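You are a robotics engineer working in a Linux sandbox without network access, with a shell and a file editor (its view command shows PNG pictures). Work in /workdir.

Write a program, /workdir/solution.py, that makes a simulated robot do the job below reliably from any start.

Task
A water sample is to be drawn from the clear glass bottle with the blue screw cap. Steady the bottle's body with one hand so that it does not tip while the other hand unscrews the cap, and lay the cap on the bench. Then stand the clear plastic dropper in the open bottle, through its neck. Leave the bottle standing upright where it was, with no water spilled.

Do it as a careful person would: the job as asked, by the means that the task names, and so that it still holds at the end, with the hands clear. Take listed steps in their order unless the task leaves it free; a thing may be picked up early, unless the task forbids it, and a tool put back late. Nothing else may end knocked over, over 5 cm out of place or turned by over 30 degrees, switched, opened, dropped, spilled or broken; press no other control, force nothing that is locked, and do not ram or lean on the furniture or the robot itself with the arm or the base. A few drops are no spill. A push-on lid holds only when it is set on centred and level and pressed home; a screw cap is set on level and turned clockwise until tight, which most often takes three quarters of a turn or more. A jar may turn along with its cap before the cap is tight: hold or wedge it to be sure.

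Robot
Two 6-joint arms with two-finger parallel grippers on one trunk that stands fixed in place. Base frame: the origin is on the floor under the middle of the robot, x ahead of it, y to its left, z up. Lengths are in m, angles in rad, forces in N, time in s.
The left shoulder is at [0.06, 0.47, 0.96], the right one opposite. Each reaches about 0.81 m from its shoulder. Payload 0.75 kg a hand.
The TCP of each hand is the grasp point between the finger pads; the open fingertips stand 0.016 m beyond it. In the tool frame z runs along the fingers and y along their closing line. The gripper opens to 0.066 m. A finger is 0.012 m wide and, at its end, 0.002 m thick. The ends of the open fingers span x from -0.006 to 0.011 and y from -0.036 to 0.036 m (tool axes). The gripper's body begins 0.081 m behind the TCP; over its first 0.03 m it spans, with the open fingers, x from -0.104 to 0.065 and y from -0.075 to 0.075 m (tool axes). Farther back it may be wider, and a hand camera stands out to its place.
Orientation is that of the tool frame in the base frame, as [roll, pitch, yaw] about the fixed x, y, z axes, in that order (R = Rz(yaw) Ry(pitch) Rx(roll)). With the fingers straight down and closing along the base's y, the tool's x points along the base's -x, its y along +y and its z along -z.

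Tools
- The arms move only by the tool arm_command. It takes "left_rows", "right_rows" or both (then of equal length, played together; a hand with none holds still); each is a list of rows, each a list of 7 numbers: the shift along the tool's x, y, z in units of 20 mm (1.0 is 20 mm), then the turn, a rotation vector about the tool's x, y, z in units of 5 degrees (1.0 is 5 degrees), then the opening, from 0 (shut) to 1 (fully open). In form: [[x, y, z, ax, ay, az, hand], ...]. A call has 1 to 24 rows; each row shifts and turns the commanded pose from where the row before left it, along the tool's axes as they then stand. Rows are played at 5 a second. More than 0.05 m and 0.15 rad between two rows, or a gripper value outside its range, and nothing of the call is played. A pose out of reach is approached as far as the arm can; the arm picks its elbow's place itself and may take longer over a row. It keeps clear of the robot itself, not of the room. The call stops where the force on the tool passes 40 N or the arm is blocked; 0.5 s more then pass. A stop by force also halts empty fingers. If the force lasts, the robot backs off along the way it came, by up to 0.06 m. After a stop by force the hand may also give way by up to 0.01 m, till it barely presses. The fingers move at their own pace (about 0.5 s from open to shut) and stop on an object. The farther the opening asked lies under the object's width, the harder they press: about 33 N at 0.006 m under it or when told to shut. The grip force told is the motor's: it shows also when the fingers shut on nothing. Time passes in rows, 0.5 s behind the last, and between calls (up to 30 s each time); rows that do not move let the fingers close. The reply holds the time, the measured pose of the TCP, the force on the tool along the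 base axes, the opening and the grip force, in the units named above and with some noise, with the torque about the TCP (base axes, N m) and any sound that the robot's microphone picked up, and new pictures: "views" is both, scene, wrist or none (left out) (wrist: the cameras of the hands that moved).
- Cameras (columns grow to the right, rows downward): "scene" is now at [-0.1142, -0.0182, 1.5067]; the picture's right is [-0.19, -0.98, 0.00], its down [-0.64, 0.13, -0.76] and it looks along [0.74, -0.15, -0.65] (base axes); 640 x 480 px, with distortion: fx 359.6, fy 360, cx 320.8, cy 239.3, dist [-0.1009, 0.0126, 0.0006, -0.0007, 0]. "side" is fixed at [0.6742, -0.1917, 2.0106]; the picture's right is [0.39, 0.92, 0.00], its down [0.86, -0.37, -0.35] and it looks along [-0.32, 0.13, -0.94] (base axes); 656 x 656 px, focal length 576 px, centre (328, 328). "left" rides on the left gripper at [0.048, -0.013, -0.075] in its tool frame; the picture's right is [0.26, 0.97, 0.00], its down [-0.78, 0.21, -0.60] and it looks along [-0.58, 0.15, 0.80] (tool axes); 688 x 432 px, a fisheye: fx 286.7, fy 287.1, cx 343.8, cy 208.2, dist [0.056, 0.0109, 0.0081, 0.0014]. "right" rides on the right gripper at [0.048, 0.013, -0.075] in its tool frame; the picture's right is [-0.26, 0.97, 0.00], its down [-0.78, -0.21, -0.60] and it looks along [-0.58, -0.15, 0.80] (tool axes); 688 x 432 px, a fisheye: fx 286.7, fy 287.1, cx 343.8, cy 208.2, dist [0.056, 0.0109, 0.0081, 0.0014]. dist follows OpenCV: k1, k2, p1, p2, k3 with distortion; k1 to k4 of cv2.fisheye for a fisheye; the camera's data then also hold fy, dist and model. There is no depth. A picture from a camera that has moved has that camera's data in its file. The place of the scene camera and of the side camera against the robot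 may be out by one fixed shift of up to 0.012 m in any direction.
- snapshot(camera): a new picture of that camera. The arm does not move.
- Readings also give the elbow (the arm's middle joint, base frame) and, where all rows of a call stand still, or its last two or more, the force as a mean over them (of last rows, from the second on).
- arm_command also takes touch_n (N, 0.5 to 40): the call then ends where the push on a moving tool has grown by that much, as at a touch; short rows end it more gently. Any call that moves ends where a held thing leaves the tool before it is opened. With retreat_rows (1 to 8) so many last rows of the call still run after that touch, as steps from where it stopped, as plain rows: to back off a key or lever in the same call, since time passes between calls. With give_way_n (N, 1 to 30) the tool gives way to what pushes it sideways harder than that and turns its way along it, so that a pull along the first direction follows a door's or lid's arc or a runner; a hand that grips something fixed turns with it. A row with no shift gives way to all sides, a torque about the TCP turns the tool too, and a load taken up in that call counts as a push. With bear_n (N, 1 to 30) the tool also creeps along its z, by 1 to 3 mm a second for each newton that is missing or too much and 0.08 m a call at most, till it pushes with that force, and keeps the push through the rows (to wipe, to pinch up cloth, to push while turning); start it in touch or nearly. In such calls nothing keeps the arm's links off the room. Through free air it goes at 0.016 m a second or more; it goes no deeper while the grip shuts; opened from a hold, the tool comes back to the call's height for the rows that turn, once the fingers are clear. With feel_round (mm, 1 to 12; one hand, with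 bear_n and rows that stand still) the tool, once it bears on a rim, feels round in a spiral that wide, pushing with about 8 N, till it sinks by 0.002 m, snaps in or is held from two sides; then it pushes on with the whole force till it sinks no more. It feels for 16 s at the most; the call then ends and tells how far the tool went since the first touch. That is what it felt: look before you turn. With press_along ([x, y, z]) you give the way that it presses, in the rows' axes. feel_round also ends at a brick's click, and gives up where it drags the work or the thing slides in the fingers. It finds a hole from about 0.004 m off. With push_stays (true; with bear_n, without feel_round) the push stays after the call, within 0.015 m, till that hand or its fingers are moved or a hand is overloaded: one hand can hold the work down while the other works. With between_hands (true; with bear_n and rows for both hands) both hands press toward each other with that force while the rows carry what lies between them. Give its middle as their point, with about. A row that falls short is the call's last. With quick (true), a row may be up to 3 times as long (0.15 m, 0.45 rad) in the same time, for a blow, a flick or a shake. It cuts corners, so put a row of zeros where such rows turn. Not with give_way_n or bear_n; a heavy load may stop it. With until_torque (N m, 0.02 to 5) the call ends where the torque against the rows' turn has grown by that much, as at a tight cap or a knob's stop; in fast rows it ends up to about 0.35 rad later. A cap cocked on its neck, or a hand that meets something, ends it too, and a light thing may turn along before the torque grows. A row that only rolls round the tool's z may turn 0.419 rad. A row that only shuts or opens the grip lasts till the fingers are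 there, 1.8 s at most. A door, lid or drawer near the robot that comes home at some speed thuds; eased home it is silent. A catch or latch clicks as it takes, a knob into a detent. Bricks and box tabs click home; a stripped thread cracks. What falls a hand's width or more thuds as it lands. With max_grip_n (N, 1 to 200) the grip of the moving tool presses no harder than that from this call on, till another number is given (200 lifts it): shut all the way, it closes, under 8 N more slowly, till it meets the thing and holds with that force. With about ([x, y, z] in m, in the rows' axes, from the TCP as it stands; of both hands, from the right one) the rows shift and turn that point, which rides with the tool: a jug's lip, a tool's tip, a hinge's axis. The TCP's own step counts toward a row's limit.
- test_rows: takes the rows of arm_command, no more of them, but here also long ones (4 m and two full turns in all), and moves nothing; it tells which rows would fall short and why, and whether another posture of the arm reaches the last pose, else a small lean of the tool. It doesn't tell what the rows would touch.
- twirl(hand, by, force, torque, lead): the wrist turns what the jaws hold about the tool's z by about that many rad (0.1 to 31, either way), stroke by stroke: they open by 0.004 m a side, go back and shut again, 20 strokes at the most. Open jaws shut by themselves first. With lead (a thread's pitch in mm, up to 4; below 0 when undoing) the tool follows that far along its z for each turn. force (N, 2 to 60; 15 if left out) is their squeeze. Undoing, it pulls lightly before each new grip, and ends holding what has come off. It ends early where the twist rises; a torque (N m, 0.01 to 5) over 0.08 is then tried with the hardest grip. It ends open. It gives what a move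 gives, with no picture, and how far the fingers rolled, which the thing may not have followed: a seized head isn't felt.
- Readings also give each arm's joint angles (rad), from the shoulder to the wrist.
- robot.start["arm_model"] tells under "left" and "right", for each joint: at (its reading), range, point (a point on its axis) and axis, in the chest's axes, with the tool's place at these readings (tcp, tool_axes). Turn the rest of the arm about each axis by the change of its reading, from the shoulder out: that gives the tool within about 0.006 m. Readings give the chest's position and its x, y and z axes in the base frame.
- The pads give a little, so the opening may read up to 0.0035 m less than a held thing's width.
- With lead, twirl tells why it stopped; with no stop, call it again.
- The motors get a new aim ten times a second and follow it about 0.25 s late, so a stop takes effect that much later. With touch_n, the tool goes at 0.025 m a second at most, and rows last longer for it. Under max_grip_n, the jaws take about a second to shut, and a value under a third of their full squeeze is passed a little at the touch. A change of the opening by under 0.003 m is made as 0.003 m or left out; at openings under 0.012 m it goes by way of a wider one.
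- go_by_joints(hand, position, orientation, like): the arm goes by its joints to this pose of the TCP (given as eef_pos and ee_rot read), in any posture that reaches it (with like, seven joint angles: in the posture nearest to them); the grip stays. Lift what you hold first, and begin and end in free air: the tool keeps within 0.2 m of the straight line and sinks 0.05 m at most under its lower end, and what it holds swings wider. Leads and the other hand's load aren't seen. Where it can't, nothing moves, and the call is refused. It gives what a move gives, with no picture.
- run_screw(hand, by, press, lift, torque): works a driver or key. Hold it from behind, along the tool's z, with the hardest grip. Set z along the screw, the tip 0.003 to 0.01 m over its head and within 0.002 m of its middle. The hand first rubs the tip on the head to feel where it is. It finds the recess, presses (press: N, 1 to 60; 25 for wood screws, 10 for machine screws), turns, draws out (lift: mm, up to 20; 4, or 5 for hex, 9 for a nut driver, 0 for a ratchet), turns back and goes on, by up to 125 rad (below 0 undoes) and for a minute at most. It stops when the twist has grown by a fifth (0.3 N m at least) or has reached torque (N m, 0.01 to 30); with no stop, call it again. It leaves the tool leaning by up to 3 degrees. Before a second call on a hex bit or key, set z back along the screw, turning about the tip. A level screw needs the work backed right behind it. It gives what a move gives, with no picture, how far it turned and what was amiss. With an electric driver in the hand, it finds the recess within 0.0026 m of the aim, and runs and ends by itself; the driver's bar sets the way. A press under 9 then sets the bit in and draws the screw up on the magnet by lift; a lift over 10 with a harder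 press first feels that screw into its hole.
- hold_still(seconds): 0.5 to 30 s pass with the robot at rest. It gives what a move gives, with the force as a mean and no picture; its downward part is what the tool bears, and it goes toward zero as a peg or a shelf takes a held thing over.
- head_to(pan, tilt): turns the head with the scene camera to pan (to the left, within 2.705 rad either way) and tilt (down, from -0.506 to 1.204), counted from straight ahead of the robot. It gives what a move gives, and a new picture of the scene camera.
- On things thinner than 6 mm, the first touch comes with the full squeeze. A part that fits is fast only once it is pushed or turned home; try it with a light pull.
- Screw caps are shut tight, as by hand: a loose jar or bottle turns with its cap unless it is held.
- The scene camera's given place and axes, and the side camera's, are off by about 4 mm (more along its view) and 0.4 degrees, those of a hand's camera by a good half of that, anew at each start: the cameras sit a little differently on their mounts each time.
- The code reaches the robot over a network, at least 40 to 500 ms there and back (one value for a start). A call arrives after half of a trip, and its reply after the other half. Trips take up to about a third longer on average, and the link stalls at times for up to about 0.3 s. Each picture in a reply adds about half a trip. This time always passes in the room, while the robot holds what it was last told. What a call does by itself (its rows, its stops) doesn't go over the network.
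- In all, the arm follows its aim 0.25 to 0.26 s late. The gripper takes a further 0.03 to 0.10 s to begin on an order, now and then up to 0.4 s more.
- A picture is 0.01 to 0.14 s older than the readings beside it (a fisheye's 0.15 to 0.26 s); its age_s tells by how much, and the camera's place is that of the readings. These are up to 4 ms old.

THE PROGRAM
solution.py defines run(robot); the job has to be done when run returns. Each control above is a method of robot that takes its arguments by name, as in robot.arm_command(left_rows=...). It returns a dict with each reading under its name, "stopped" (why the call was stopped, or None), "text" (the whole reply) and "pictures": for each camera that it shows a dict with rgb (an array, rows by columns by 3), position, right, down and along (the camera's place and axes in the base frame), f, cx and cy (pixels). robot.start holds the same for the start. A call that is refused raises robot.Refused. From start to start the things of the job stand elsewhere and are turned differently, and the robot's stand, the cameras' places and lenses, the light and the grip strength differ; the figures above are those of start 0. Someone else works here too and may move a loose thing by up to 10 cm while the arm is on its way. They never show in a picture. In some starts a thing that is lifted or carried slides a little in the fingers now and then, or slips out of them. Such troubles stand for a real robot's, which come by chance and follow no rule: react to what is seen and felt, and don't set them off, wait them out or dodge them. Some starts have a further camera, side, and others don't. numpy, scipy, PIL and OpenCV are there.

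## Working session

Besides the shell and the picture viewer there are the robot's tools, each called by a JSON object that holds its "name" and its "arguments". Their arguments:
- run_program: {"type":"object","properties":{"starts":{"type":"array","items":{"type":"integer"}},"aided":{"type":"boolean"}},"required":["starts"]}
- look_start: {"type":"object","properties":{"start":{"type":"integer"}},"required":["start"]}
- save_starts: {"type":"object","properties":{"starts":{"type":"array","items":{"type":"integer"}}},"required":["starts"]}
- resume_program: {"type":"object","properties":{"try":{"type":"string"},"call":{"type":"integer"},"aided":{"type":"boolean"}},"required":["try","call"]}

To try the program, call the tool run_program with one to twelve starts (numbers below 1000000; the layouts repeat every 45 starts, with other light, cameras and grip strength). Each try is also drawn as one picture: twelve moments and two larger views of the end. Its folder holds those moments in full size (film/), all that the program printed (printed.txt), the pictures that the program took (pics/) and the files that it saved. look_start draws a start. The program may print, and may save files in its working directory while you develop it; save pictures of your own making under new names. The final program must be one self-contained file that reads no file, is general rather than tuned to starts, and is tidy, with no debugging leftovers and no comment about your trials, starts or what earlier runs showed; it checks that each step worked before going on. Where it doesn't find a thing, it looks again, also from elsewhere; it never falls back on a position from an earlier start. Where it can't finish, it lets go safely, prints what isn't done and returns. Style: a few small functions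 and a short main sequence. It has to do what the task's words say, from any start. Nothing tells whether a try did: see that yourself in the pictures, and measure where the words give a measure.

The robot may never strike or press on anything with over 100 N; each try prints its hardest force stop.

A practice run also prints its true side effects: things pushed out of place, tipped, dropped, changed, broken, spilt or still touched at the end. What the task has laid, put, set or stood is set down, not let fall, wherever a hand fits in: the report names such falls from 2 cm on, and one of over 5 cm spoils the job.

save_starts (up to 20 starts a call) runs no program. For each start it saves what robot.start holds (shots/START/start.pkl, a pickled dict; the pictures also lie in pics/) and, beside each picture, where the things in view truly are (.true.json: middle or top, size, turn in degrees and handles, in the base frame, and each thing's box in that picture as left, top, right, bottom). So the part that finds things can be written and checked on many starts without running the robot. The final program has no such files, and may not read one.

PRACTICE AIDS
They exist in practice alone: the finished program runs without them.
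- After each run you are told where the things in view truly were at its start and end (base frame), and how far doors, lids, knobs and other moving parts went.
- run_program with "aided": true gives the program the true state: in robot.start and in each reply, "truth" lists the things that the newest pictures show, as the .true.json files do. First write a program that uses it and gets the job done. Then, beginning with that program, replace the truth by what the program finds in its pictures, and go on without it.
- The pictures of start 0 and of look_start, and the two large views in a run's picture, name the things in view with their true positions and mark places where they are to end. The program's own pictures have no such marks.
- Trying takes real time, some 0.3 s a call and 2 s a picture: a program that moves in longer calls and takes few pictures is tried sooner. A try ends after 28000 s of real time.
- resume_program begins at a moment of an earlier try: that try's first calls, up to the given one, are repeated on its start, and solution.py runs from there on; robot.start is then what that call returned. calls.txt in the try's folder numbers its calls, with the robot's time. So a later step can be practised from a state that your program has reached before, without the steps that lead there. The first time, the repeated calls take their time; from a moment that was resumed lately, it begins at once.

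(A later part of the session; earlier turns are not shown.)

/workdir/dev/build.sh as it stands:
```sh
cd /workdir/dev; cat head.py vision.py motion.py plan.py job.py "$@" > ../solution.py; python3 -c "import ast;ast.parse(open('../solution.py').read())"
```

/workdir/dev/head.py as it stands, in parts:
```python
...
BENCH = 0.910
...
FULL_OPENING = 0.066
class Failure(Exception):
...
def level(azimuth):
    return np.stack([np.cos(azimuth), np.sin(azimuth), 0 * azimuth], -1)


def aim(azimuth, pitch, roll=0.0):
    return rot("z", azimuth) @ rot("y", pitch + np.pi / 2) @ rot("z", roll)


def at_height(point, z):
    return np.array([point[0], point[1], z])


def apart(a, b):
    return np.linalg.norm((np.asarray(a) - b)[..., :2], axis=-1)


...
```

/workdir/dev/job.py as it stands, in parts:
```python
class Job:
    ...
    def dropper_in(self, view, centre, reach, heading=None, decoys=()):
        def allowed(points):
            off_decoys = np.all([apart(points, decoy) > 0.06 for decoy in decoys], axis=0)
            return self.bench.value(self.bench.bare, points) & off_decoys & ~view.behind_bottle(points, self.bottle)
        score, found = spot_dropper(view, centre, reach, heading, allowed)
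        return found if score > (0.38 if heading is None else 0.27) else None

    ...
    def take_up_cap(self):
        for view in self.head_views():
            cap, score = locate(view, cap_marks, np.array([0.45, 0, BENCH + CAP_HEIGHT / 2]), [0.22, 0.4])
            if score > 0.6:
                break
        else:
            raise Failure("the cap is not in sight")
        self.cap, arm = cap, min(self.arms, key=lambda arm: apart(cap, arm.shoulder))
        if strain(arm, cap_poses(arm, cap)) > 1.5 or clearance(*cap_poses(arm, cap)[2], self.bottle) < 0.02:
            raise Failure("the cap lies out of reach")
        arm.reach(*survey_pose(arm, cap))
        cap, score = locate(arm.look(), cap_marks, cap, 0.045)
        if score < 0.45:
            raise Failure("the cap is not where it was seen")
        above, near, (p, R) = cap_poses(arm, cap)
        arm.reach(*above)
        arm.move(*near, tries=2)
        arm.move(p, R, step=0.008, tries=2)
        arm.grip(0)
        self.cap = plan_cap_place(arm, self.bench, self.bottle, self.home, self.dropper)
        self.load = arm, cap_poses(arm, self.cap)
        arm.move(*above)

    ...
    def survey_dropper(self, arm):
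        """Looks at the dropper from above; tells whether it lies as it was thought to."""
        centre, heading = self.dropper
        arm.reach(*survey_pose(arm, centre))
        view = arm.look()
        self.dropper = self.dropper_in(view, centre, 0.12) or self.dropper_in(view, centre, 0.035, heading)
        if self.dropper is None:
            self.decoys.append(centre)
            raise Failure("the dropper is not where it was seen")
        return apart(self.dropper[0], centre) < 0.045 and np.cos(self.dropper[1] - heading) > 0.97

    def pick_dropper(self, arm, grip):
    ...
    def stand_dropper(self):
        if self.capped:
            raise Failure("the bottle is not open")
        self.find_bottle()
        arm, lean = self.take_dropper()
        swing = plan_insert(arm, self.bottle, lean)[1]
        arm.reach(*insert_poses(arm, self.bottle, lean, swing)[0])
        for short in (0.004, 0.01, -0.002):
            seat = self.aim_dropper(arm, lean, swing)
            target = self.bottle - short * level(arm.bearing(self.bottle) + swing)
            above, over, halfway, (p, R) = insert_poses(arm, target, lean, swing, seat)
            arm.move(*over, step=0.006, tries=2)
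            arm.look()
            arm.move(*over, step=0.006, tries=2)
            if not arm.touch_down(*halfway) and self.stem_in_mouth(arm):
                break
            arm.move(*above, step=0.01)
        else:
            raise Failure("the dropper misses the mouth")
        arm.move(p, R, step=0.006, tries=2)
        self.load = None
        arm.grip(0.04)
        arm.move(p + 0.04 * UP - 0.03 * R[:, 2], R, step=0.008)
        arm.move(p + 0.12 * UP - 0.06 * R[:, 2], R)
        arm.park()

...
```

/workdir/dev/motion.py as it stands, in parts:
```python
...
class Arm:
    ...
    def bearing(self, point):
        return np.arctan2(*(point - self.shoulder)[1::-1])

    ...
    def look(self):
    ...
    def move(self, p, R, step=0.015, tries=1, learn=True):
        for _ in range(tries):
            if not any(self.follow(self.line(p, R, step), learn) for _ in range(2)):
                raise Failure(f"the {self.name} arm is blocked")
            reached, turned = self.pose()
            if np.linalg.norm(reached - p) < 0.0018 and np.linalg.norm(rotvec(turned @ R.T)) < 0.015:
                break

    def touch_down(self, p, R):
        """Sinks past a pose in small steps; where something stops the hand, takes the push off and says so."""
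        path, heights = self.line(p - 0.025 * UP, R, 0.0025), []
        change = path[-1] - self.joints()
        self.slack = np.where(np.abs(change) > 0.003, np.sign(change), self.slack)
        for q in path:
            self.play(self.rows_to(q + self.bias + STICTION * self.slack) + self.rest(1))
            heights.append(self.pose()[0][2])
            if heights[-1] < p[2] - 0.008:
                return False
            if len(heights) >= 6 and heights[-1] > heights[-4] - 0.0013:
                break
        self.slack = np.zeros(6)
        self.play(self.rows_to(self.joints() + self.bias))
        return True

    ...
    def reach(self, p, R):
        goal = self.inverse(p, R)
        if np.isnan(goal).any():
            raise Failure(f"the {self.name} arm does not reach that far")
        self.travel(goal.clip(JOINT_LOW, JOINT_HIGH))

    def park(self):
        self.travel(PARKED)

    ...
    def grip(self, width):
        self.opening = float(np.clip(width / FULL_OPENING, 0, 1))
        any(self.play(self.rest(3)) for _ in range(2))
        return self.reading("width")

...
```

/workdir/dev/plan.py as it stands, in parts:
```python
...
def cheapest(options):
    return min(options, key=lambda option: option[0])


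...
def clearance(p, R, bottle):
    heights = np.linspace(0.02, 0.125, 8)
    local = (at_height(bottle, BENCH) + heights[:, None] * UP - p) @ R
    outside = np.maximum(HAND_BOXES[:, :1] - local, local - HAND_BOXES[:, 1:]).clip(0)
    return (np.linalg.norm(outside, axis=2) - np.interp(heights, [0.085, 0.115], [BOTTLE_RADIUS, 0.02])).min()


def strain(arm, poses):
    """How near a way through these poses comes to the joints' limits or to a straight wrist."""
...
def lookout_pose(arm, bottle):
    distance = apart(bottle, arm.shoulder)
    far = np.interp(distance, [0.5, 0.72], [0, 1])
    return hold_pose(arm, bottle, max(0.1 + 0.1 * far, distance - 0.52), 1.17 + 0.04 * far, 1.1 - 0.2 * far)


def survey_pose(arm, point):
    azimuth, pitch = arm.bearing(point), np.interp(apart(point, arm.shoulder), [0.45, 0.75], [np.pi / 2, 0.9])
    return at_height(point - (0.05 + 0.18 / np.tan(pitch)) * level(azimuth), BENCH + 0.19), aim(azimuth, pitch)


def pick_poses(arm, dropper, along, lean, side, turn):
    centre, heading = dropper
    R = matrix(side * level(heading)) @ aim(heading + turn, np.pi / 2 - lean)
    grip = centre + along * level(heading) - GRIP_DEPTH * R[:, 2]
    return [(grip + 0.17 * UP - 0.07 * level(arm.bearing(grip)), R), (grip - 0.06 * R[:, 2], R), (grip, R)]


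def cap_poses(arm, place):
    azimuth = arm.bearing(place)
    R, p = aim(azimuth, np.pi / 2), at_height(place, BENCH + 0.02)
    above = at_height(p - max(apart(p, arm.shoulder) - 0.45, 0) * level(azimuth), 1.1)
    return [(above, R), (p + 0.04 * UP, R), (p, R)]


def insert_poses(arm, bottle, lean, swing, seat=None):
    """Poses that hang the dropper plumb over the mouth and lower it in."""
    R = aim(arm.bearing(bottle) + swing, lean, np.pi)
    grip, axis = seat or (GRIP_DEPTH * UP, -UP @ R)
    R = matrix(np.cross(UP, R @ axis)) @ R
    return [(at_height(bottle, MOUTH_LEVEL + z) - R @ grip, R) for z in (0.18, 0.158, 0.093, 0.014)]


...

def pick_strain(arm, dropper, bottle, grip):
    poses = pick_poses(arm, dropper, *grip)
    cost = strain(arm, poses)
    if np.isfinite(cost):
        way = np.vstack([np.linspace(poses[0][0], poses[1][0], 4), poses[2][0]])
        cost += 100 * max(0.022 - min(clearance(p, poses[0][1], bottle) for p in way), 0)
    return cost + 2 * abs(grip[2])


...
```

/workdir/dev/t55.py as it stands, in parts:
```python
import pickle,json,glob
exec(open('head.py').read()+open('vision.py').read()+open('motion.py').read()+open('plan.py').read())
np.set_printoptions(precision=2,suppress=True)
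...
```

```bash
cd /workdir/dev; python3 - <<'E'
def sub(f,a,b):
    s=open(f).read(); assert s.count(a)==1,(f,a,s.count(a)); open(f,'w').write(s.replace(a,b))
sub('motion.py','heights[-1] < p[2] - 0.008','heights[-1] < p[2] - 0.012')
sub('plan.py','(0.18, 0.158, 0.093, 0.014)','(0.18, 0.158, 0.097, 0.014)')
sub('job.py','for short in (0.004, 0.01, -0.002)','for short in (0.004, 0.004, 0.01, -0.002)')
sub('plan.py','''def cap_poses(arm, place):
    azimuth = arm.bearing(place)
    R, p = aim(azimuth, np.pi / 2), at_height(place, BENCH + 0.02)
''','''def cap_poses(arm, place, roll=0.0):
    azimuth = arm.bearing(place)
    R, p = aim(azimuth, np.pi / 2, roll), at_height(place, BENCH + 0.02)
''')
sub('plan.py','''def pick_strain(arm, dropper, bottle, grip):
    poses = pick_poses(arm, dropper, *grip)
    cost = strain(arm, poses)
    if np.isfinite(cost):
        way = np.vstack([np.linspace(poses[0][0], poses[1][0], 4), poses[2][0]])
        cost += 100 * max(0.022 - min(clearance(p, poses[0][1], bottle) for p in way), 0)
    return cost + 2 * abs(grip[2])
''','''def approach_cost(arm, poses, bottle):
    """The strain on the way down to a thing, and more where the hand passes close to the bottle."""
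    cost = strain(arm, poses)
    if np.isfinite(cost):
        way = np.vstack([np.linspace(poses[0][0], poses[1][0], 4), poses[2][0]])
        cost += 100 * max(0.022 - min(clearance(p, poses[0][1], bottle) for p in way), 0)
    return cost


def plan_cap_pick(arms, cap, bottle):
    return cheapest([(approach_cost(arm, cap_poses(arm, cap, roll), bottle) + 0.1 * abs(roll), arm, roll)
                     for arm in arms for roll in np.arange(-2.4, 2.5, 0.4)])


def pick_strain(arm, dropper, bottle, grip):
    return approach_cost(arm, pick_poses(arm, dropper, *grip), bottle) + 2 * abs(grip[2])
''')
sub('job.py','''        self.cap, arm = cap, min(self.arms, key=lambda arm: apart(cap, arm.shoulder))
        if strain(arm, cap_poses(arm, cap)) > 1.5 or clearance(*cap_poses(arm, cap)[2], self.bottle) < 0.02:
''','''        self.cap, (cost, arm, roll) = cap, plan_cap_pick(self.arms, cap, self.bottle)
        if cost > 1.5:
''')
sub('job.py','''        above, near, (p, R) = cap_poses(arm, cap)
''','''        above, near, (p, R) = cap_poses(arm, cap, roll)
''')
sub('job.py','''        arm.reach(*survey_pose(arm, centre))
        view = arm.look()
        self.dropper = self.dropper_in(view, centre, 0.12) or self.dropper_in(view, centre, 0.035, heading)
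        if self.dropper is None:
            self.decoys.append(centre)
            raise Failure("the dropper is not where it was seen")
        return apart(self.dropper[0], centre) < 0.045 and np.cos(self.dropper[1] - heading) > 0.97
''','''        for aside in (0, 0.06):
            arm.reach(*survey_pose(arm, centre - aside * level(arm.bearing(centre) + 2.2 * arm.side)))
            view = arm.look()
            self.dropper = self.dropper_in(view, centre, 0.12) or self.dropper_in(view, centre, 0.035, heading)
            if self.dropper:
                return apart(self.dropper[0], centre) < 0.045 and np.cos(self.dropper[1] - heading) > 0.97
        self.decoys.append(centre)
        raise Failure("the dropper is not where it was seen")
''')
sub('job.py','''        arm.move(*near, tries=2)
        found = self.dropper_in(arm.look(), self.dropper[0], 0.02, self.dropper[1])
        if found is None:
            raise Failure("the dropper is not where it was seen")
''','''        for back in (0, 0.4):
            arm.move(near[0] + back * (above[0] - near[0]), near[1], tries=2)
            found = self.dropper_in(arm.look(), self.dropper[0], 0.02, self.dropper[1])
            if found:
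                break
        else:
            raise Failure("the dropper is not where it was seen")
''')
E
grep -n "aside \* level" job.py
```

```text
244:            arm.reach(*survey_pose(arm, centre - aside * level(arm.bearing(centre) + 2.2 * arm.side)))
```

```bash
cd /workdir/dev; sed -i 's/centre - aside \* level(arm.bearing(centre) + 2.2/centre + aside * level(arm.bearing(centre) + 2.2/' job.py
cat > post.py <<'E'

PH={'on':False}
_sim=Job.stem_in_mouth
def sim(self,arm):
    r=_sim(self,arm); PH['on']=r; PH['arm']=arm; return r
Job.stem_in_mouth=sim
_mv=Arm.move
def mv(self,p,R,*a,**k):
    r=_mv(self,p,R,*a,**k)
    if PH['on'] and JOB.load is None:
        self.look(); VIEWS[-1].update(tag='post',bottle=JOB.bottle.copy())
    return r
Arm.move=mv
_sd=Job.stand_dropper
def sd(self):
    try: _sd(self)
    finally: PH['on']=False
    arm=PH['arm']; arm.grip(FULL_OPENING); arm.reach(*lookout_pose(arm,self.bottle)); arm.look(); VIEWS[-1].update(tag='lookout',bottle=JOB.bottle.copy()); arm.park()
Job.stand_dropper=sd
E
sh build.sh dev_tail.py post.py
```

```text
(no output)
```

{"name": "run_program", "arguments": {"starts": [55,63,64,65,66,67,68,69,70,71,72,73], "aided": true}}

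```text
start 55: the program ran to its end; ended at 643 s after 321 calls; force stops 0; side effects: none; picture: runs/020_start55/film.png
truly, at the start (base frame, m): lab bottle middle [0.451, -0.039, 0.978], turned 29.0 degrees; dropper middle [0.447, -0.224, 0.917], turned -136.0 degrees; bench scale tare button middle [0.584, 0.495, 0.929], slid to -0.0 (shut 0.0, open 0.002); nail brush middle [0.63, 0.28, 0.927], turned 0.0 degrees; sampling spoon middle [0.636, 0.374, 0.914], turned 5.0 degrees; bench scale middle [0.67, 0.55, 0.919], turned -90.0 degrees
truly, at the end (base frame, m): lab bottle middle [0.453, -0.042, 0.978], turned 28.0 degrees; dropper middle [0.45, -0.048, 0.992], turned 81.0 degrees; bench scale tare button middle [0.584, 0.495, 0.929], slid to -0.0 (shut 0.0, open 0.002); cap middle [0.558, -0.254, 0.923], turned 158.0 degrees; sampling spoon middle [0.636, 0.374, 0.914], turned 5.0 degrees; nail brush middle [0.63, 0.28, 0.927], turned 0.0 degrees; bench scale middle [0.67, 0.55, 0.919], turned -90.0 degrees
truly, parts that move: bench scale tare button slides from 0 (shut) to 2 (open) mm: -0 at the start, -0 to -0 on the way, -0 at the end; top sink unit drawer slides from 0 (shut) to 475 (open) mm: 0 at the start, 0 to 0 on the way, 0 at the end; second sink unit drawer slides from 0 (shut) to 475 (open) mm: 0 at the start, 0 to 0 on the way, 0 at the end

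start 63: the program ran to its end; ended at 3789 s after 2374 calls; force stops 0; side effects: none; picture: runs/020_start63/film.png
truly, at the start (base frame, m): lab bottle middle [0.635, 0.044, 0.978], turned -59.0 degrees; dropper middle [0.315, 0.034, 0.917], turned 101.0 degrees; nail brush middle [0.63, 0.43, 0.927], turned 0.0 degrees; bench scale tare button middle [0.584, 0.645, 0.929], slid to -0.0 (shut 0.0, open 0.002); sponge middle [0.62, 0.33, 0.926]; sampling spoon middle [0.636, 0.524, 0.914], turned 5.0 degrees
truly, at the end (base frame, m): lab bottle middle [0.639, 0.037, 0.978], turned -53.0 degrees; dropper middle [0.32, 0.01, 0.917], turned 86.0 degrees; cap middle [0.481, 0.276, 0.923], turned -38.0 degrees; nail brush middle [0.63, 0.43, 0.927], turned 0.0 degrees; bench scale tare button middle [0.584, 0.645, 0.929], slid to -0.0 (shut 0.0, open 0.002); sponge middle [0.62, 0.33, 0.926]; sampling spoon middle [0.636, 0.524, 0.914], turned 5.0 degrees
truly, parts that move: bench scale tare button slides from 0 (shut) to 2 (open) mm: -0 at the start, -0 to -0 on the way, -0 at the end

start 64: the program ran to its end; ended at 413 s after 239 calls; force stops 0; side effects: none; picture: runs/020_start64/film.png
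truly, at the start (base frame, m): lab bottle middle [0.507, -0.082, 0.978], turned 177.0 degrees; dropper middle [0.368, 0.075, 0.917], turned -4.0 degrees; bench scale tare button middle [0.534, 0.495, 0.929], slid to -0.0 (shut 0.0, open 0.002); sampling spoon middle [0.586, 0.374, 0.914], turned 5.0 degrees; bench scale middle [0.62, 0.55, 0.919], turned -90.0 degrees; nail brush middle [0.58, 0.28, 0.927], turned 0.0 degrees; soil core middle [0.562, 0.742, 0.939], turned -91.0 degrees
truly, at the end (base frame, m): lab bottle middle [0.509, -0.077, 0.978], turned 178.0 degrees; dropper middle [0.504, -0.076, 0.993], turned 11.0 degrees; bench scale tare button middle [0.534, 0.495, 0.929], slid to -0.0 (shut 0.0, open 0.002); sampling spoon middle [0.586, 0.374, 0.914], turned 5.0 degrees; bench scale middle [0.62, 0.55, 0.919], turned -90.0 degrees; nail brush middle [0.58, 0.28, 0.927], turned 0.0 degrees; cap middle [0.516, -0.196, 0.923], turned -42.0 degrees; soil core middle [0.562, 0.742, 0.939], turned -91.0 degrees
truly, parts that move: bench scale tare button slides from 0 (shut) to 2 (open) mm: -0 at the start, -0 to -0 on the way, -0 at the end

start 65: the program ran to its end; ended at 536 s after 312 calls; force stops 0; side effects: none; picture: runs/020_start65/film.png
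truly, at the start (base frame, m): lab bottle middle [0.57, 0.13, 0.978], turned 138.0 degrees; dropper middle [0.471, -0.015, 0.917], turned 36.0 degrees; bench scale tare button middle [0.534, 0.595, 0.929], slid to -0.0 (shut 0.0, open 0.002); nail brush middle [0.58, 0.38, 0.927], turned 0.0 degrees; sampling spoon middle [0.586, 0.474, 0.914], turned 5.0 degrees; sponge middle [0.57, 0.28, 0.926]; bench scale middle [0.62, 0.65, 0.919], turned -90.0 degrees; cap middle [0.57, 0.13, 1.039], turned 138.0 degrees
truly, at the end (base frame, m): lab bottle middle [0.571, 0.122, 0.978], turned 134.0 degrees; dropper middle [0.573, 0.12, 0.993], turned 115.0 degrees; cap middle [0.458, 0.32, 0.923], turned 171.0 degrees; nail brush middle [0.58, 0.38, 0.927], turned 0.0 degrees; sampling spoon middle [0.586, 0.474, 0.914], turned 5.0 degrees; sponge middle [0.57, 0.28, 0.926]; bench scale middle [0.62, 0.65, 0.919], turned -90.0 degrees
truly, parts that move: bench scale tare button slides from 0 (shut) to 2 (open) mm: -0 at the start, -0 to -0 on the way, -0 at the end

start 66: the program ran to its end; ended at 491 s after 276 calls; force stops 0; side effects: none; picture: runs/020_start66/film.png
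truly, at the start (base frame, m): lab bottle middle [0.582, -0.127, 0.978], turned 38.0 degrees; dropper middle [0.421, -0.106, 0.917], turned -89.0 degrees; soil core middle [0.562, 0.542, 0.939], turned -91.0 degrees; bench scale tare button middle [0.534, 0.295, 0.929], slid to -0.0 (shut 0.0, open 0.002); soil core middle [0.562, 0.62, 0.939], turned -98.0 degrees; soil core middle [0.638, 0.542, 0.939], turned -70.0 degrees; soil core middle [0.562, 0.698, 0.939], turned -105.0 degrees; core tray middle [0.6, 0.62, 0.918], turned -90.0 degrees; bench scale middle [0.62, 0.35, 0.919], turned -90.0 degrees; soil core middle [0.638, 0.62, 0.939], turned -77.0 degrees
truly, at the end (base frame, m): lab bottle middle [0.596, -0.121, 0.978], turned 45.0 degrees; dropper middle [0.593, -0.128, 0.992], turned 139.0 degrees; cap middle [0.464, -0.333, 0.923], turned 173.0 degrees; soil core middle [0.562, 0.542, 0.939], turned -91.0 degrees; bench scale tare button middle [0.534, 0.295, 0.929], slid to -0.0 (shut 0.0, open 0.002); soil core middle [0.562, 0.62, 0.939], turned -98.0 degrees; soil core middle [0.562, 0.698, 0.939], turned -105.0 degrees; soil core middle [0.638, 0.542, 0.939], turned -70.0 degrees; core tray middle [0.6, 0.62, 0.918], turned -90.0 degrees; bench scale middle [0.62, 0.35, 0.919], turned -90.0 degrees; soil core middle [0.638, 0.62, 0.939], turned -77.0 degrees
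truly, parts that move: bench scale tare button slides from 0 (shut) to 2 (open) mm: -0 at the start, -0 to -0 on the way, -0 at the end

start 67: the program ran to its end; ended at 370 s after 232 calls; force stops 0; side effects: none; picture: runs/020_start67/film.png
truly, at the start (base frame, m): lab bottle middle [0.56, 0.094, 0.978], turned -41.0 degrees; dropper middle [0.351, 0.085, 0.917], turned 22.0 degrees; bench scale tare button middle [0.534, 0.595, 0.929], slid to -0.0 (shut 0.0, open 0.002); nail brush middle [0.58, 0.38, 0.927], turned 0.0 degrees; sampling spoon middle [0.586, 0.474, 0.914], turned 5.0 degrees; sponge middle [0.57, 0.28, 0.926]; bench scale middle [0.62, 0.65, 0.919], turned -90.0 degrees
truly, at the end (base frame, m): lab bottle middle [0.562, 0.096, 0.978], turned -42.0 degrees; dropper middle [0.556, 0.093, 0.992], turned 99.0 degrees; bench scale tare button middle [0.534, 0.595, 0.929], slid to -0.0 (shut 0.0, open 0.002); nail brush middle [0.58, 0.38, 0.927], turned 0.0 degrees; sampling spoon middle [0.586, 0.474, 0.914], turned 5.0 degrees; sponge middle [0.57, 0.28, 0.926]; bench scale middle [0.62, 0.65, 0.919], turned -90.0 degrees
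truly, parts that move: bench scale tare button slides from 0 (shut) to 2 (open) mm: -0 at the start, -0 to -0 on the way, -0 at the end

start 68: the program ran to its end; ended at 320 s after 187 calls; force stops 0; side effects: none; picture: runs/020_start68/film.png
truly, at the start (base frame, m): lab bottle middle [0.4, 0.017, 0.978], turned -8.0 degrees; dropper middle [0.373, -0.118, 0.917], turned 120.0 degrees; bench scale tare button middle [0.534, 0.495, 0.929], slid to -0.0 (shut 0.0, open 0.002); sampling spoon middle [0.586, 0.374, 0.914], turned 5.0 degrees; bench scale middle [0.62, 0.55, 0.919], turned -90.0 degrees; nail brush middle [0.58, 0.28, 0.927], turned 0.0 degrees; soil core middle [0.562, 0.742, 0.939], turned -91.0 degrees
truly, at the end (base frame, m): lab bottle middle [0.4, 0.02, 0.978], turned -15.0 degrees; dropper middle [0.402, 0.015, 0.992], turned 156.0 degrees; bench scale tare button middle [0.534, 0.495, 0.929], slid to -0.0 (shut 0.0, open 0.002); cap middle [0.418, 0.203, 0.923], turned 18.0 degrees; sampling spoon middle [0.586, 0.374, 0.914], turned 5.0 degrees; bench scale middle [0.62, 0.55, 0.919], turned -90.0 degrees; nail brush middle [0.58, 0.28, 0.927], turned 0.0 degrees; soil core middle [0.562, 0.742, 0.939], turned -91.0 degrees
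truly, parts that move: bench scale tare button slides from 0 (shut) to 2 (open) mm: -0 at the start, -0 to -0 on the way, -0 at the end

start 69: the program ran to its end; ended at 388 s after 191 calls; force stops 0; side effects: none; picture: runs/020_start69/film.png
truly, at the start (base frame, m): lab bottle middle [0.512, 0.07, 0.978], turned -51.0 degrees; dropper middle [0.302, -0.035, 0.917], turned 108.0 degrees; bench scale tare button middle [0.534, 0.495, 0.929], slid to -0.0 (shut 0.0, open 0.002); sampling spoon middle [0.586, 0.374, 0.914], turned 5.0 degrees; bench scale middle [0.62, 0.55, 0.919], turned -90.0 degrees; nail brush middle [0.58, 0.28, 0.927], turned 0.0 degrees; soil core middle [0.562, 0.742, 0.939], turned -91.0 degrees
truly, at the end (base frame, m): lab bottle middle [0.508, 0.073, 0.978], turned -50.0 degrees; dropper middle [0.506, 0.07, 0.992], turned 79.0 degrees; bench scale tare button middle [0.534, 0.495, 0.929], slid to -0.0 (shut 0.0, open 0.002); cap middle [0.441, 0.249, 0.923], turned -14.0 degrees; sampling spoon middle [0.586, 0.374, 0.914], turned 5.0 degrees; bench scale middle [0.62, 0.55, 0.919], turned -90.0 degrees; nail brush middle [0.58, 0.28, 0.927], turned 0.0 degrees; soil core middle [0.562, 0.742, 0.939], turned -91.0 degrees
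truly, parts that move: bench scale tare button slides from 0 (shut) to 2 (open) mm: -0 at the start, -0 to -0 on the way, -0 at the end

start 70: the program ran to its end; ended at 358 s after 225 calls; force stops 0; side effects: none; picture: runs/020_start70/film.png
truly, at the start (base frame, m): lab bottle middle [0.475, -0.1, 0.978], turned 105.0 degrees; dropper middle [0.442, 0.141, 0.917], turned -167.0 degrees; bench scale tare button middle [0.534, 0.595, 0.929], slid to -0.0 (shut 0.0, open 0.002); nail brush middle [0.58, 0.38, 0.927], turned 0.0 degrees; sampling spoon middle [0.586, 0.474, 0.914], turned 5.0 degrees; sponge middle [0.57, 0.28, 0.926]; cap middle [0.475, -0.1, 1.039], turned 105.0 degrees; bench scale middle [0.62, 0.65, 0.919], turned -90.0 degrees
truly, at the end (base frame, m): lab bottle middle [0.48, -0.104, 0.978], turned 108.0 degrees; dropper middle [0.481, -0.103, 0.992], turned -144.0 degrees; bench scale tare button middle [0.534, 0.595, 0.929], slid to -0.0 (shut 0.0, open 0.002); nail brush middle [0.58, 0.38, 0.927], turned 0.0 degrees; sampling spoon middle [0.586, 0.474, 0.914], turned 5.0 degrees; sponge middle [0.57, 0.28, 0.926]; bench scale middle [0.62, 0.65, 0.919], turned -90.0 degrees
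truly, parts that move: bench scale tare button slides from 0 (shut) to 2 (open) mm: -0 at the start, -0 to -0 on the way, -0 at the end

start 71: the program ran to its end; ended at 426 s after 250 calls; force stops 0; side effects: none; picture: runs/020_start71/film.png
truly, at the start (base frame, m): lab bottle middle [0.606, -0.13, 0.978], turned -140.0 degrees; dropper middle [0.409, -0.001, 0.917], turned 160.0 degrees; bench scale tare button middle [0.534, 0.395, 0.929], slid to -0.0 (shut 0.0, open 0.002); soil core middle [0.562, 0.642, 0.939], turned -91.0 degrees; bench scale middle [0.62, 0.45, 0.919], turned -90.0 degrees; soil core middle [0.562, 0.72, 0.939], turned -98.0 degrees; soil core middle [0.638, 0.642, 0.939], turned -70.0 degrees; sampling spoon middle [0.586, 0.274, 0.914], turned 5.0 degrees
truly, at the end (base frame, m): lab bottle middle [0.611, -0.125, 0.978], turned -139.0 degrees; dropper middle [0.607, -0.129, 0.992], turned 40.0 degrees; bench scale tare button middle [0.534, 0.395, 0.929], slid to -0.0 (shut 0.0, open 0.002); cap middle [0.522, -0.29, 0.923], turned -1.0 degrees; soil core middle [0.562, 0.642, 0.939], turned -91.0 degrees; bench scale middle [0.62, 0.45, 0.919], turned -90.0 degrees; soil core middle [0.638, 0.642, 0.939], turned -70.0 degrees; sampling spoon middle [0.586, 0.274, 0.914], turned 5.0 degrees
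truly, parts that move: bench scale tare button slides from 0 (shut) to 2 (open) mm: -0 at the start, -0 to -0 on the way, -0 at the end

start 72: the program ran to its end; ended at 510 s after 282 calls; force stops 0; side effects: none; picture: runs/020_start72/film.png
truly, at the start (base frame, m): lab bottle middle [0.56, 0.157, 0.978], turned 161.0 degrees; dropper middle [0.398, 0.174, 0.917], turned -2.0 degrees; bench scale tare button middle [0.534, 0.595, 0.929], slid to -0.0 (shut 0.0, open 0.002); nail brush middle [0.58, 0.38, 0.927], turned 0.0 degrees; sampling spoon middle [0.586, 0.474, 0.914], turned 5.0 degrees; sponge middle [0.57, 0.28, 0.926]; cap middle [0.56, 0.157, 1.039], turned 161.0 degrees; bench scale middle [0.62, 0.65, 0.919], turned -90.0 degrees
truly, at the end (base frame, m): lab bottle middle [0.569, 0.159, 0.978], turned 163.0 degrees; dropper middle [0.567, 0.157, 0.992], turned 68.0 degrees; bench scale tare button middle [0.534, 0.595, 0.929], slid to -0.0 (shut 0.0, open 0.002); nail brush middle [0.58, 0.38, 0.927], turned 0.0 degrees; sampling spoon middle [0.586, 0.474, 0.914], turned 5.0 degrees; sponge middle [0.57, 0.28, 0.926]; bench scale middle [0.62, 0.65, 0.919], turned -90.0 degrees; cap middle [0.469, -0.143, 0.923], turned -95.0 degrees
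truly, parts that move: bench scale tare button slides from 0 (shut) to 2 (open) mm: -0 at the start, -0 to -0 on the way, -0 at the end

start 73: the program ran to its end; ended at 507 s after 276 calls; force stops 0; side effects: none; picture: runs/020_start73/film.png
truly, at the start (base frame, m): lab bottle middle [0.634, -0.215, 0.978], turned 146.0 degrees; dropper middle [0.395, -0.042, 0.917], turned -37.0 degrees; soil core middle [0.562, 0.542, 0.939], turned -91.0 degrees; bench scale tare button middle [0.534, 0.295, 0.929], slid to -0.0 (shut 0.0, open 0.002); soil core middle [0.562, 0.62, 0.939], turned -98.0 degrees; cap middle [0.634, -0.215, 1.039], turned 146.0 degrees; soil core middle [0.638, 0.542, 0.939], turned -70.0 degrees; soil core middle [0.562, 0.698, 0.939], turned -105.0 degrees; core tray middle [0.6, 0.62, 0.918], turned -90.0 degrees; bench scale middle [0.62, 0.35, 0.919], turned -90.0 degrees; soil core middle [0.638, 0.62, 0.939], turned -77.0 degrees
truly, at the end (base frame, m): lab bottle middle [0.639, -0.209, 0.978], turned 146.0 degrees; dropper middle [0.642, -0.215, 0.992], turned 165.0 degrees; cap middle [0.525, -0.371, 0.923], turned -77.0 degrees; soil core middle [0.562, 0.542, 0.939], turned -91.0 degrees; bench scale tare button middle [0.534, 0.295, 0.929], slid to -0.0 (shut 0.0, open 0.002); soil core middle [0.638, 0.542, 0.939], turned -70.0 degrees; core tray middle [0.6, 0.62, 0.918], turned -90.0 degrees; bench scale middle [0.62, 0.35, 0.919], turned -90.0 degrees
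truly, parts that move: bench scale tare button slides from 0 (shut) to 2 (open) mm: -0 at the start, -0 to -0 on the way, -0 at the end
```

```bash
cd /workdir/runs; grep -n "PLAN\|PICKED\|Trouble\|Not done\|~~ dropper\|   dropper (" 020_start63/dbg.txt | head -120
```

```text
3:[2]   dropper (array([0.326, 0.038, 0.916]), 102) dropper [0.315, 0.034, 0.917] yaw 101.0 tilt 0;
4:PLAN spot [0.4   0.14  1.039] left right
30:Trouble: what the left hand held has slipped out.
116:PLAN cap [0.47 0.27 0.91]
152:Trouble: what the left hand held has slipped out.
198:[193]   dropper (array([0.326, 0.038, 0.916]), 102) dropper [0.315, 0.034, 0.917] yaw 101.0 tilt 0;
199:PLAN fetch 0.055243049165537114 left (-0.055, 0.25, 0, 3.141592653589793)
203:[195]   dropper (array([0.304, 0.026, 0.916]), 102) dropper [0.315, 0.034, 0.917] yaw 101.0 tilt 0;
208:[198]   dropper (array([0.304, 0.024, 0.916]), 101) dropper [0.315, 0.034, 0.917] yaw 101.0 tilt 0;
213:[210]      ~~ dropper [0.315, 0.034, 0.917] -> [0.314, 0.035, 0.953] 101.0 1
215:PICKED left (-0.055, 0.25, 0, 3.141592653589793) 0.0118
216:PLAN lay None
217:[211]      ~~ dropper [0.314, 0.035, 0.953] -> [0.313, 0.046, 0.975] 101.0 1
219:[213]      ~~ dropper [0.312, 0.049, 0.974] -> [0.314, 0.036, 0.929] 101.0 1
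229:[230]   dropper (array([0.328, 0.036, 0.916]), 102) dropper [0.317, 0.033, 0.917] yaw 101.0 tilt 0;
230:PLAN fetch 0.05320482282197031 left (-0.055, 0.25, 0, 3.141592653589793)
234:[232]   dropper (array([0.308, 0.018, 0.916]), 102) dropper [0.317, 0.033, 0.917] yaw 101.0 tilt 0;
239:[235]   dropper (array([0.308, 0.02 , 0.916]), 100) dropper [0.317, 0.033, 0.917] yaw 101.0 tilt 0;
241:[237]      ~~ dropper [0.317, 0.033, 0.917] -> [0.333, -0.031, 0.917] 101.0 0
245:[250]      ~~ dropper [0.33, -0.032, 0.918] -> [0.329, -0.031, 0.955] 100.0 2
247:PICKED left (-0.055, 0.25, 0, 3.141592653589793) 0.0061
248:PLAN lay None
249:[251]      ~~ dropper [0.329, -0.031, 0.955] -> [0.326, -0.021, 0.975] 99.0 1
251:[253]      ~~ dropper [0.327, -0.018, 0.974] -> [0.331, -0.032, 0.93] 101.0 2
261:[267]   dropper (array([ 0.342, -0.036,  0.916]), 99) dropper [0.33, -0.035, 0.917] yaw 100.0 tilt 0;
262:PLAN fetch 0.0026842281411397495 right (-0.055, 0.0, 0, 0)
266:[269]   dropper (array([ 0.336, -0.04 ,  0.916]), 99) dropper [0.33, -0.035, 0.917] yaw 100.0 tilt 0;
271:[272]   dropper (array([ 0.326, -0.034,  0.916]), 101) dropper [0.33, -0.035, 0.917] yaw 100.0 tilt 0;
276:[284]      ~~ dropper [0.327, -0.033, 0.918] -> [0.33, -0.035, 0.956] 100.0 1
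278:PICKED right (-0.055, 0.0, 0, 0) 0.0118
279:PLAN lay None
280:[285]      ~~ dropper [0.33, -0.035, 0.956] -> [0.329, -0.035, 0.976] 100.0 1
282:[286]      ~~ dropper [0.329, -0.035, 0.976] -> [0.331, -0.034, 0.929] 100.0 1
292:[300]   dropper (array([ 0.342, -0.032,  0.916]), 99) dropper [0.331, -0.034, 0.917] yaw 100.0 tilt 0;
293:PLAN fetch 0.0023146773374267088 right (-0.055, 0.0, 0, 0)
297:[302]   dropper (array([ 0.336, -0.03 ,  0.916]), 102) dropper [0.331, -0.034, 0.917] yaw 100.0 tilt 0;
302:[306]   dropper (array([ 0.332, -0.032,  0.916]), 100) dropper [0.331, -0.034, 0.917] yaw 100.0 tilt 0;
307:[319]      ~~ dropper [0.33, -0.033, 0.917] -> [0.33, -0.033, 0.955] 99.0 0
309:PICKED right (-0.055, 0.0, 0, 0) 0.0118
310:PLAN lay None
311:[320]      ~~ dropper [0.33, -0.033, 0.955] -> [0.331, -0.033, 0.976] 100.0 0
313:[321]      ~~ dropper [0.331, -0.033, 0.976] -> [0.33, -0.034, 0.928] 100.0 0
323:[336]   dropper (array([ 0.342, -0.032,  0.916]), 99) dropper [0.33, -0.032, 0.917] yaw 100.0 tilt 0;
324:PLAN fetch 0.0002493132322529258 right (-0.055, 0.0, 0, 0)
328:[338]   dropper (array([ 0.336, -0.03 ,  0.916]), 102) dropper [0.33, -0.032, 0.917] yaw 100.0 tilt 0;
333:[341]   dropper (array([ 0.332, -0.034,  0.916]), 100) dropper [0.33, -0.032, 0.917] yaw 100.0 tilt 0;
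338:[353]      ~~ dropper [0.328, -0.032, 0.918] -> [0.329, -0.032, 0.955] 100.0 4
340:PICKED right (-0.055, 0.0, 0, 0) 0.0118
341:PLAN lay None
342:[354]      ~~ dropper [0.329, -0.032, 0.955] -> [0.33, -0.032, 0.977] 100.0 4
344:[355]      ~~ dropper [0.33, -0.032, 0.977] -> [0.33, -0.034, 0.925] 100.0 3
354:[370]   dropper (array([ 0.342, -0.026,  0.916]), 282) dropper [0.331, -0.032, 0.917] yaw 100.0 tilt 0;
355:PLAN fetch 0.005971112286997281 left (-0.055, 0.0, 0, 0)
359:[372]   dropper (array([ 0.324, -0.048,  0.916]), 99) dropper [0.331, -0.032, 0.917] yaw 100.0 tilt 0;
362:PLAN fetch 0.00020841685937548183 right (-0.055, 0.0, 0, 3.141592653589793)
366:[375]   dropper (array([ 0.338, -0.034,  0.916]), 99) dropper [0.331, -0.032, 0.917] yaw 100.0 tilt 0;
371:[380]   dropper (array([ 0.338, -0.046,  0.916]), 100) dropper [0.331, -0.032, 0.917] yaw 100.0 tilt 0;
376:[394]      ~~ dropper [0.331, -0.032, 0.917] -> [0.329, -0.033, 0.955] 103.0 3
378:PICKED right (-0.055, 0.0, 0, 3.141592653589793) 0.0115
379:PLAN lay None
380:[395]      ~~ dropper [0.329, -0.033, 0.955] -> [0.329, -0.031, 0.975] 103.0 3
382:[396]      ~~ dropper [0.329, -0.031, 0.975] -> [0.328, -0.03, 0.928] 103.0 3
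392:[411]   dropper (array([ 0.34 , -0.026,  0.916]), 105) dropper [0.328, -0.029, 0.917] yaw 104.0 tilt 0;
393:PLAN fetch 0.001024575823486219 right (-0.055, 0.0, 0, 0)
397:[413]   dropper (array([ 0.334, -0.028,  0.916]), 105) dropper [0.328, -0.029, 0.917] yaw 104.0 tilt 0;
402:[417]   dropper (array([ 0.326, -0.03 ,  0.916]), 104) dropper [0.328, -0.029, 0.917] yaw 104.0 tilt 0;
407:[430]      ~~ dropper [0.327, -0.028, 0.918] -> [0.328, -0.029, 0.956] 103.0 2
409:PICKED right (-0.055, 0.0, 0, 0) 0.0118
410:PLAN lay None
411:[431]      ~~ dropper [0.328, -0.029, 0.956] -> [0.328, -0.029, 0.976] 103.0 2
413:[432]      ~~ dropper [0.328, -0.029, 0.976] -> [0.328, -0.029, 0.927] 103.0 2
423:[446]   dropper (array([ 0.338, -0.024,  0.916]), 105) dropper [0.327, -0.029, 0.917] yaw 104.0 tilt 0;
424:Trouble: the dropper cannot be taken by its bulb.
427:[448]   dropper (array([ 0.338, -0.024,  0.916]), 105) dropper [0.327, -0.029, 0.917] yaw 104.0 tilt 0;
428:PLAN fetch 0.0014571100154560787 right (-0.055, 0.0, 0, 0)
432:[450]   dropper (array([ 0.332, -0.026,  0.916]), 105) dropper [0.327, -0.029, 0.917] yaw 104.0 tilt 0;
437:[453]   dropper (array([ 0.324, -0.028,  0.916]), 104) dropper [0.327, -0.029, 0.917] yaw 104.0 tilt 0;
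442:[465]      ~~ dropper [0.323, -0.03, 0.918] -> [0.326, -0.03, 0.956] 103.0 12
444:PICKED right (-0.055, 0.0, 0, 0) 0.0115
445:PLAN lay None
446:[466]      ~~ dropper [0.326, -0.03, 0.956] -> [0.326, -0.027, 0.977] 103.0 11
448:[467]      ~~ dropper [0.326, -0.027, 0.977] -> [0.327, -0.027, 0.929] 103.0 11
458:[481]   dropper (array([ 0.338, -0.024,  0.916]), 105) dropper [0.328, -0.027, 0.917] yaw 103.0 tilt 18;
459:PLAN fetch 0.0012966893889958331 right (-0.055, 0.0, 0, 0)
463:[483]   dropper (array([ 0.332, -0.026,  0.916]), 105) dropper [0.328, -0.027, 0.917] yaw 103.0 tilt 18;
468:[487]   dropper (array([ 0.322, -0.028,  0.916]), 104) dropper [0.328, -0.027, 0.917] yaw 103.0 tilt 18;
473:[500]      ~~ dropper [0.328, -0.027, 0.917] -> [0.327, -0.029, 0.955] 103.0 18
475:PICKED right (-0.055, 0.0, 0, 0) 0.0118
476:PLAN lay None
477:[501]      ~~ dropper [0.327, -0.029, 0.955] -> [0.327, -0.029, 0.974] 104.0 18
479:[502]      ~~ dropper [0.327, -0.029, 0.974] -> [0.327, -0.03, 0.925] 103.0 18
489:[516]   dropper (array([ 0.338, -0.022,  0.916]), 105) dropper [0.328, -0.027, 0.917] yaw 103.0 tilt 18;
490:PLAN fetch 0.002504272654223866 right (-0.055, 0.0, 0, 0)
494:[518]   dropper (array([ 0.33 , -0.024,  0.916]), 105) dropper [0.328, -0.027, 0.917] yaw 103.0 tilt 18;
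499:[522]   dropper (array([ 0.324, -0.026,  0.916]), 104) dropper [0.328, -0.027, 0.917] yaw 103.0 tilt 18;
504:[534]      ~~ dropper [0.329, -0.027, 0.917] -> [0.329, -0.027, 0.954] 102.0 18
506:PICKED right (-0.055, 0.0, 0, 0) 0.0118
507:PLAN lay None
508:[535]      ~~ dropper [0.329, -0.027, 0.954] -> [0.327, -0.028, 0.976] 103.0 18
510:[536]      ~~ dropper [0.327, -0.028, 0.976] -> [0.328, -0.025, 0.928] 103.0 17
520:[551]   dropper (array([ 0.338, -0.024,  0.916]), 105) dropper [0.327, -0.028, 0.917] yaw 103.0 tilt 18;
521:PLAN fetch 0.001739925641280898 right (-0.055, 0.0, 0, 0)
525:[553]   dropper (array([ 0.334, -0.026,  0.916]), 105) dropper [0.327, -0.028, 0.917] yaw 103.0 tilt 18;
530:[557]   dropper (array([ 0.328, -0.03 ,  0.916]), 104) dropper [0.327, -0.028, 0.917] yaw 103.0 tilt 18;
535:[572]      ~~ dropper [0.327, -0.028, 0.917] -> [0.327, -0.029, 0.951] 103.0 18
537:PICKED right (-0.055, 0.0, 0, 0) 0.0118
538:PLAN lay None
539:[573]      ~~ dropper [0.327, -0.029, 0.951] -> [0.327, -0.029, 0.973] 103.0 18
541:[574]      ~~ dropper [0.327, -0.029, 0.973] -> [0.329, -0.027, 0.922] 103.0 18
551:[589]   dropper (array([ 0.338, -0.024,  0.916]), 105) dropper [0.328, -0.029, 0.917] yaw 103.0 tilt 18;
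552:PLAN fetch 0.0006592908353614813 right (-0.055, 0.0, 0, 0)
556:[591]   dropper (array([ 0.334, -0.026,  0.916]), 105) dropper [0.328, -0.029, 0.917] yaw 103.0 tilt 18;
561:[595]   dropper (array([ 0.326, -0.028,  0.916]), 104) dropper [0.328, -0.029, 0.917] yaw 103.0 tilt 18;
566:[607]      ~~ dropper [0.328, -0.028, 0.917] -> [0.328, -0.029, 0.954] 103.0 19
568:PICKED right (-0.055, 0.0, 0, 0) 0.0118
569:PLAN lay None
570:[608]      ~~ dropper [0.328, -0.029, 0.954] -> [0.33, -0.03, 0.977] 103.0 18
572:[610]      ~~ dropper [0.328, -0.029, 0.977] -> [0.326, -0.029, 0.928] 103.0 18
582:[624]   dropper (array([ 0.336, -0.024,  0.916]), 105) dropper [0.326, -0.029, 0.917] yaw 103.0 tilt 18;
583:PLAN fetch 0.0011584359120558503 right (-0.055, 0.0, 0, 0)
```

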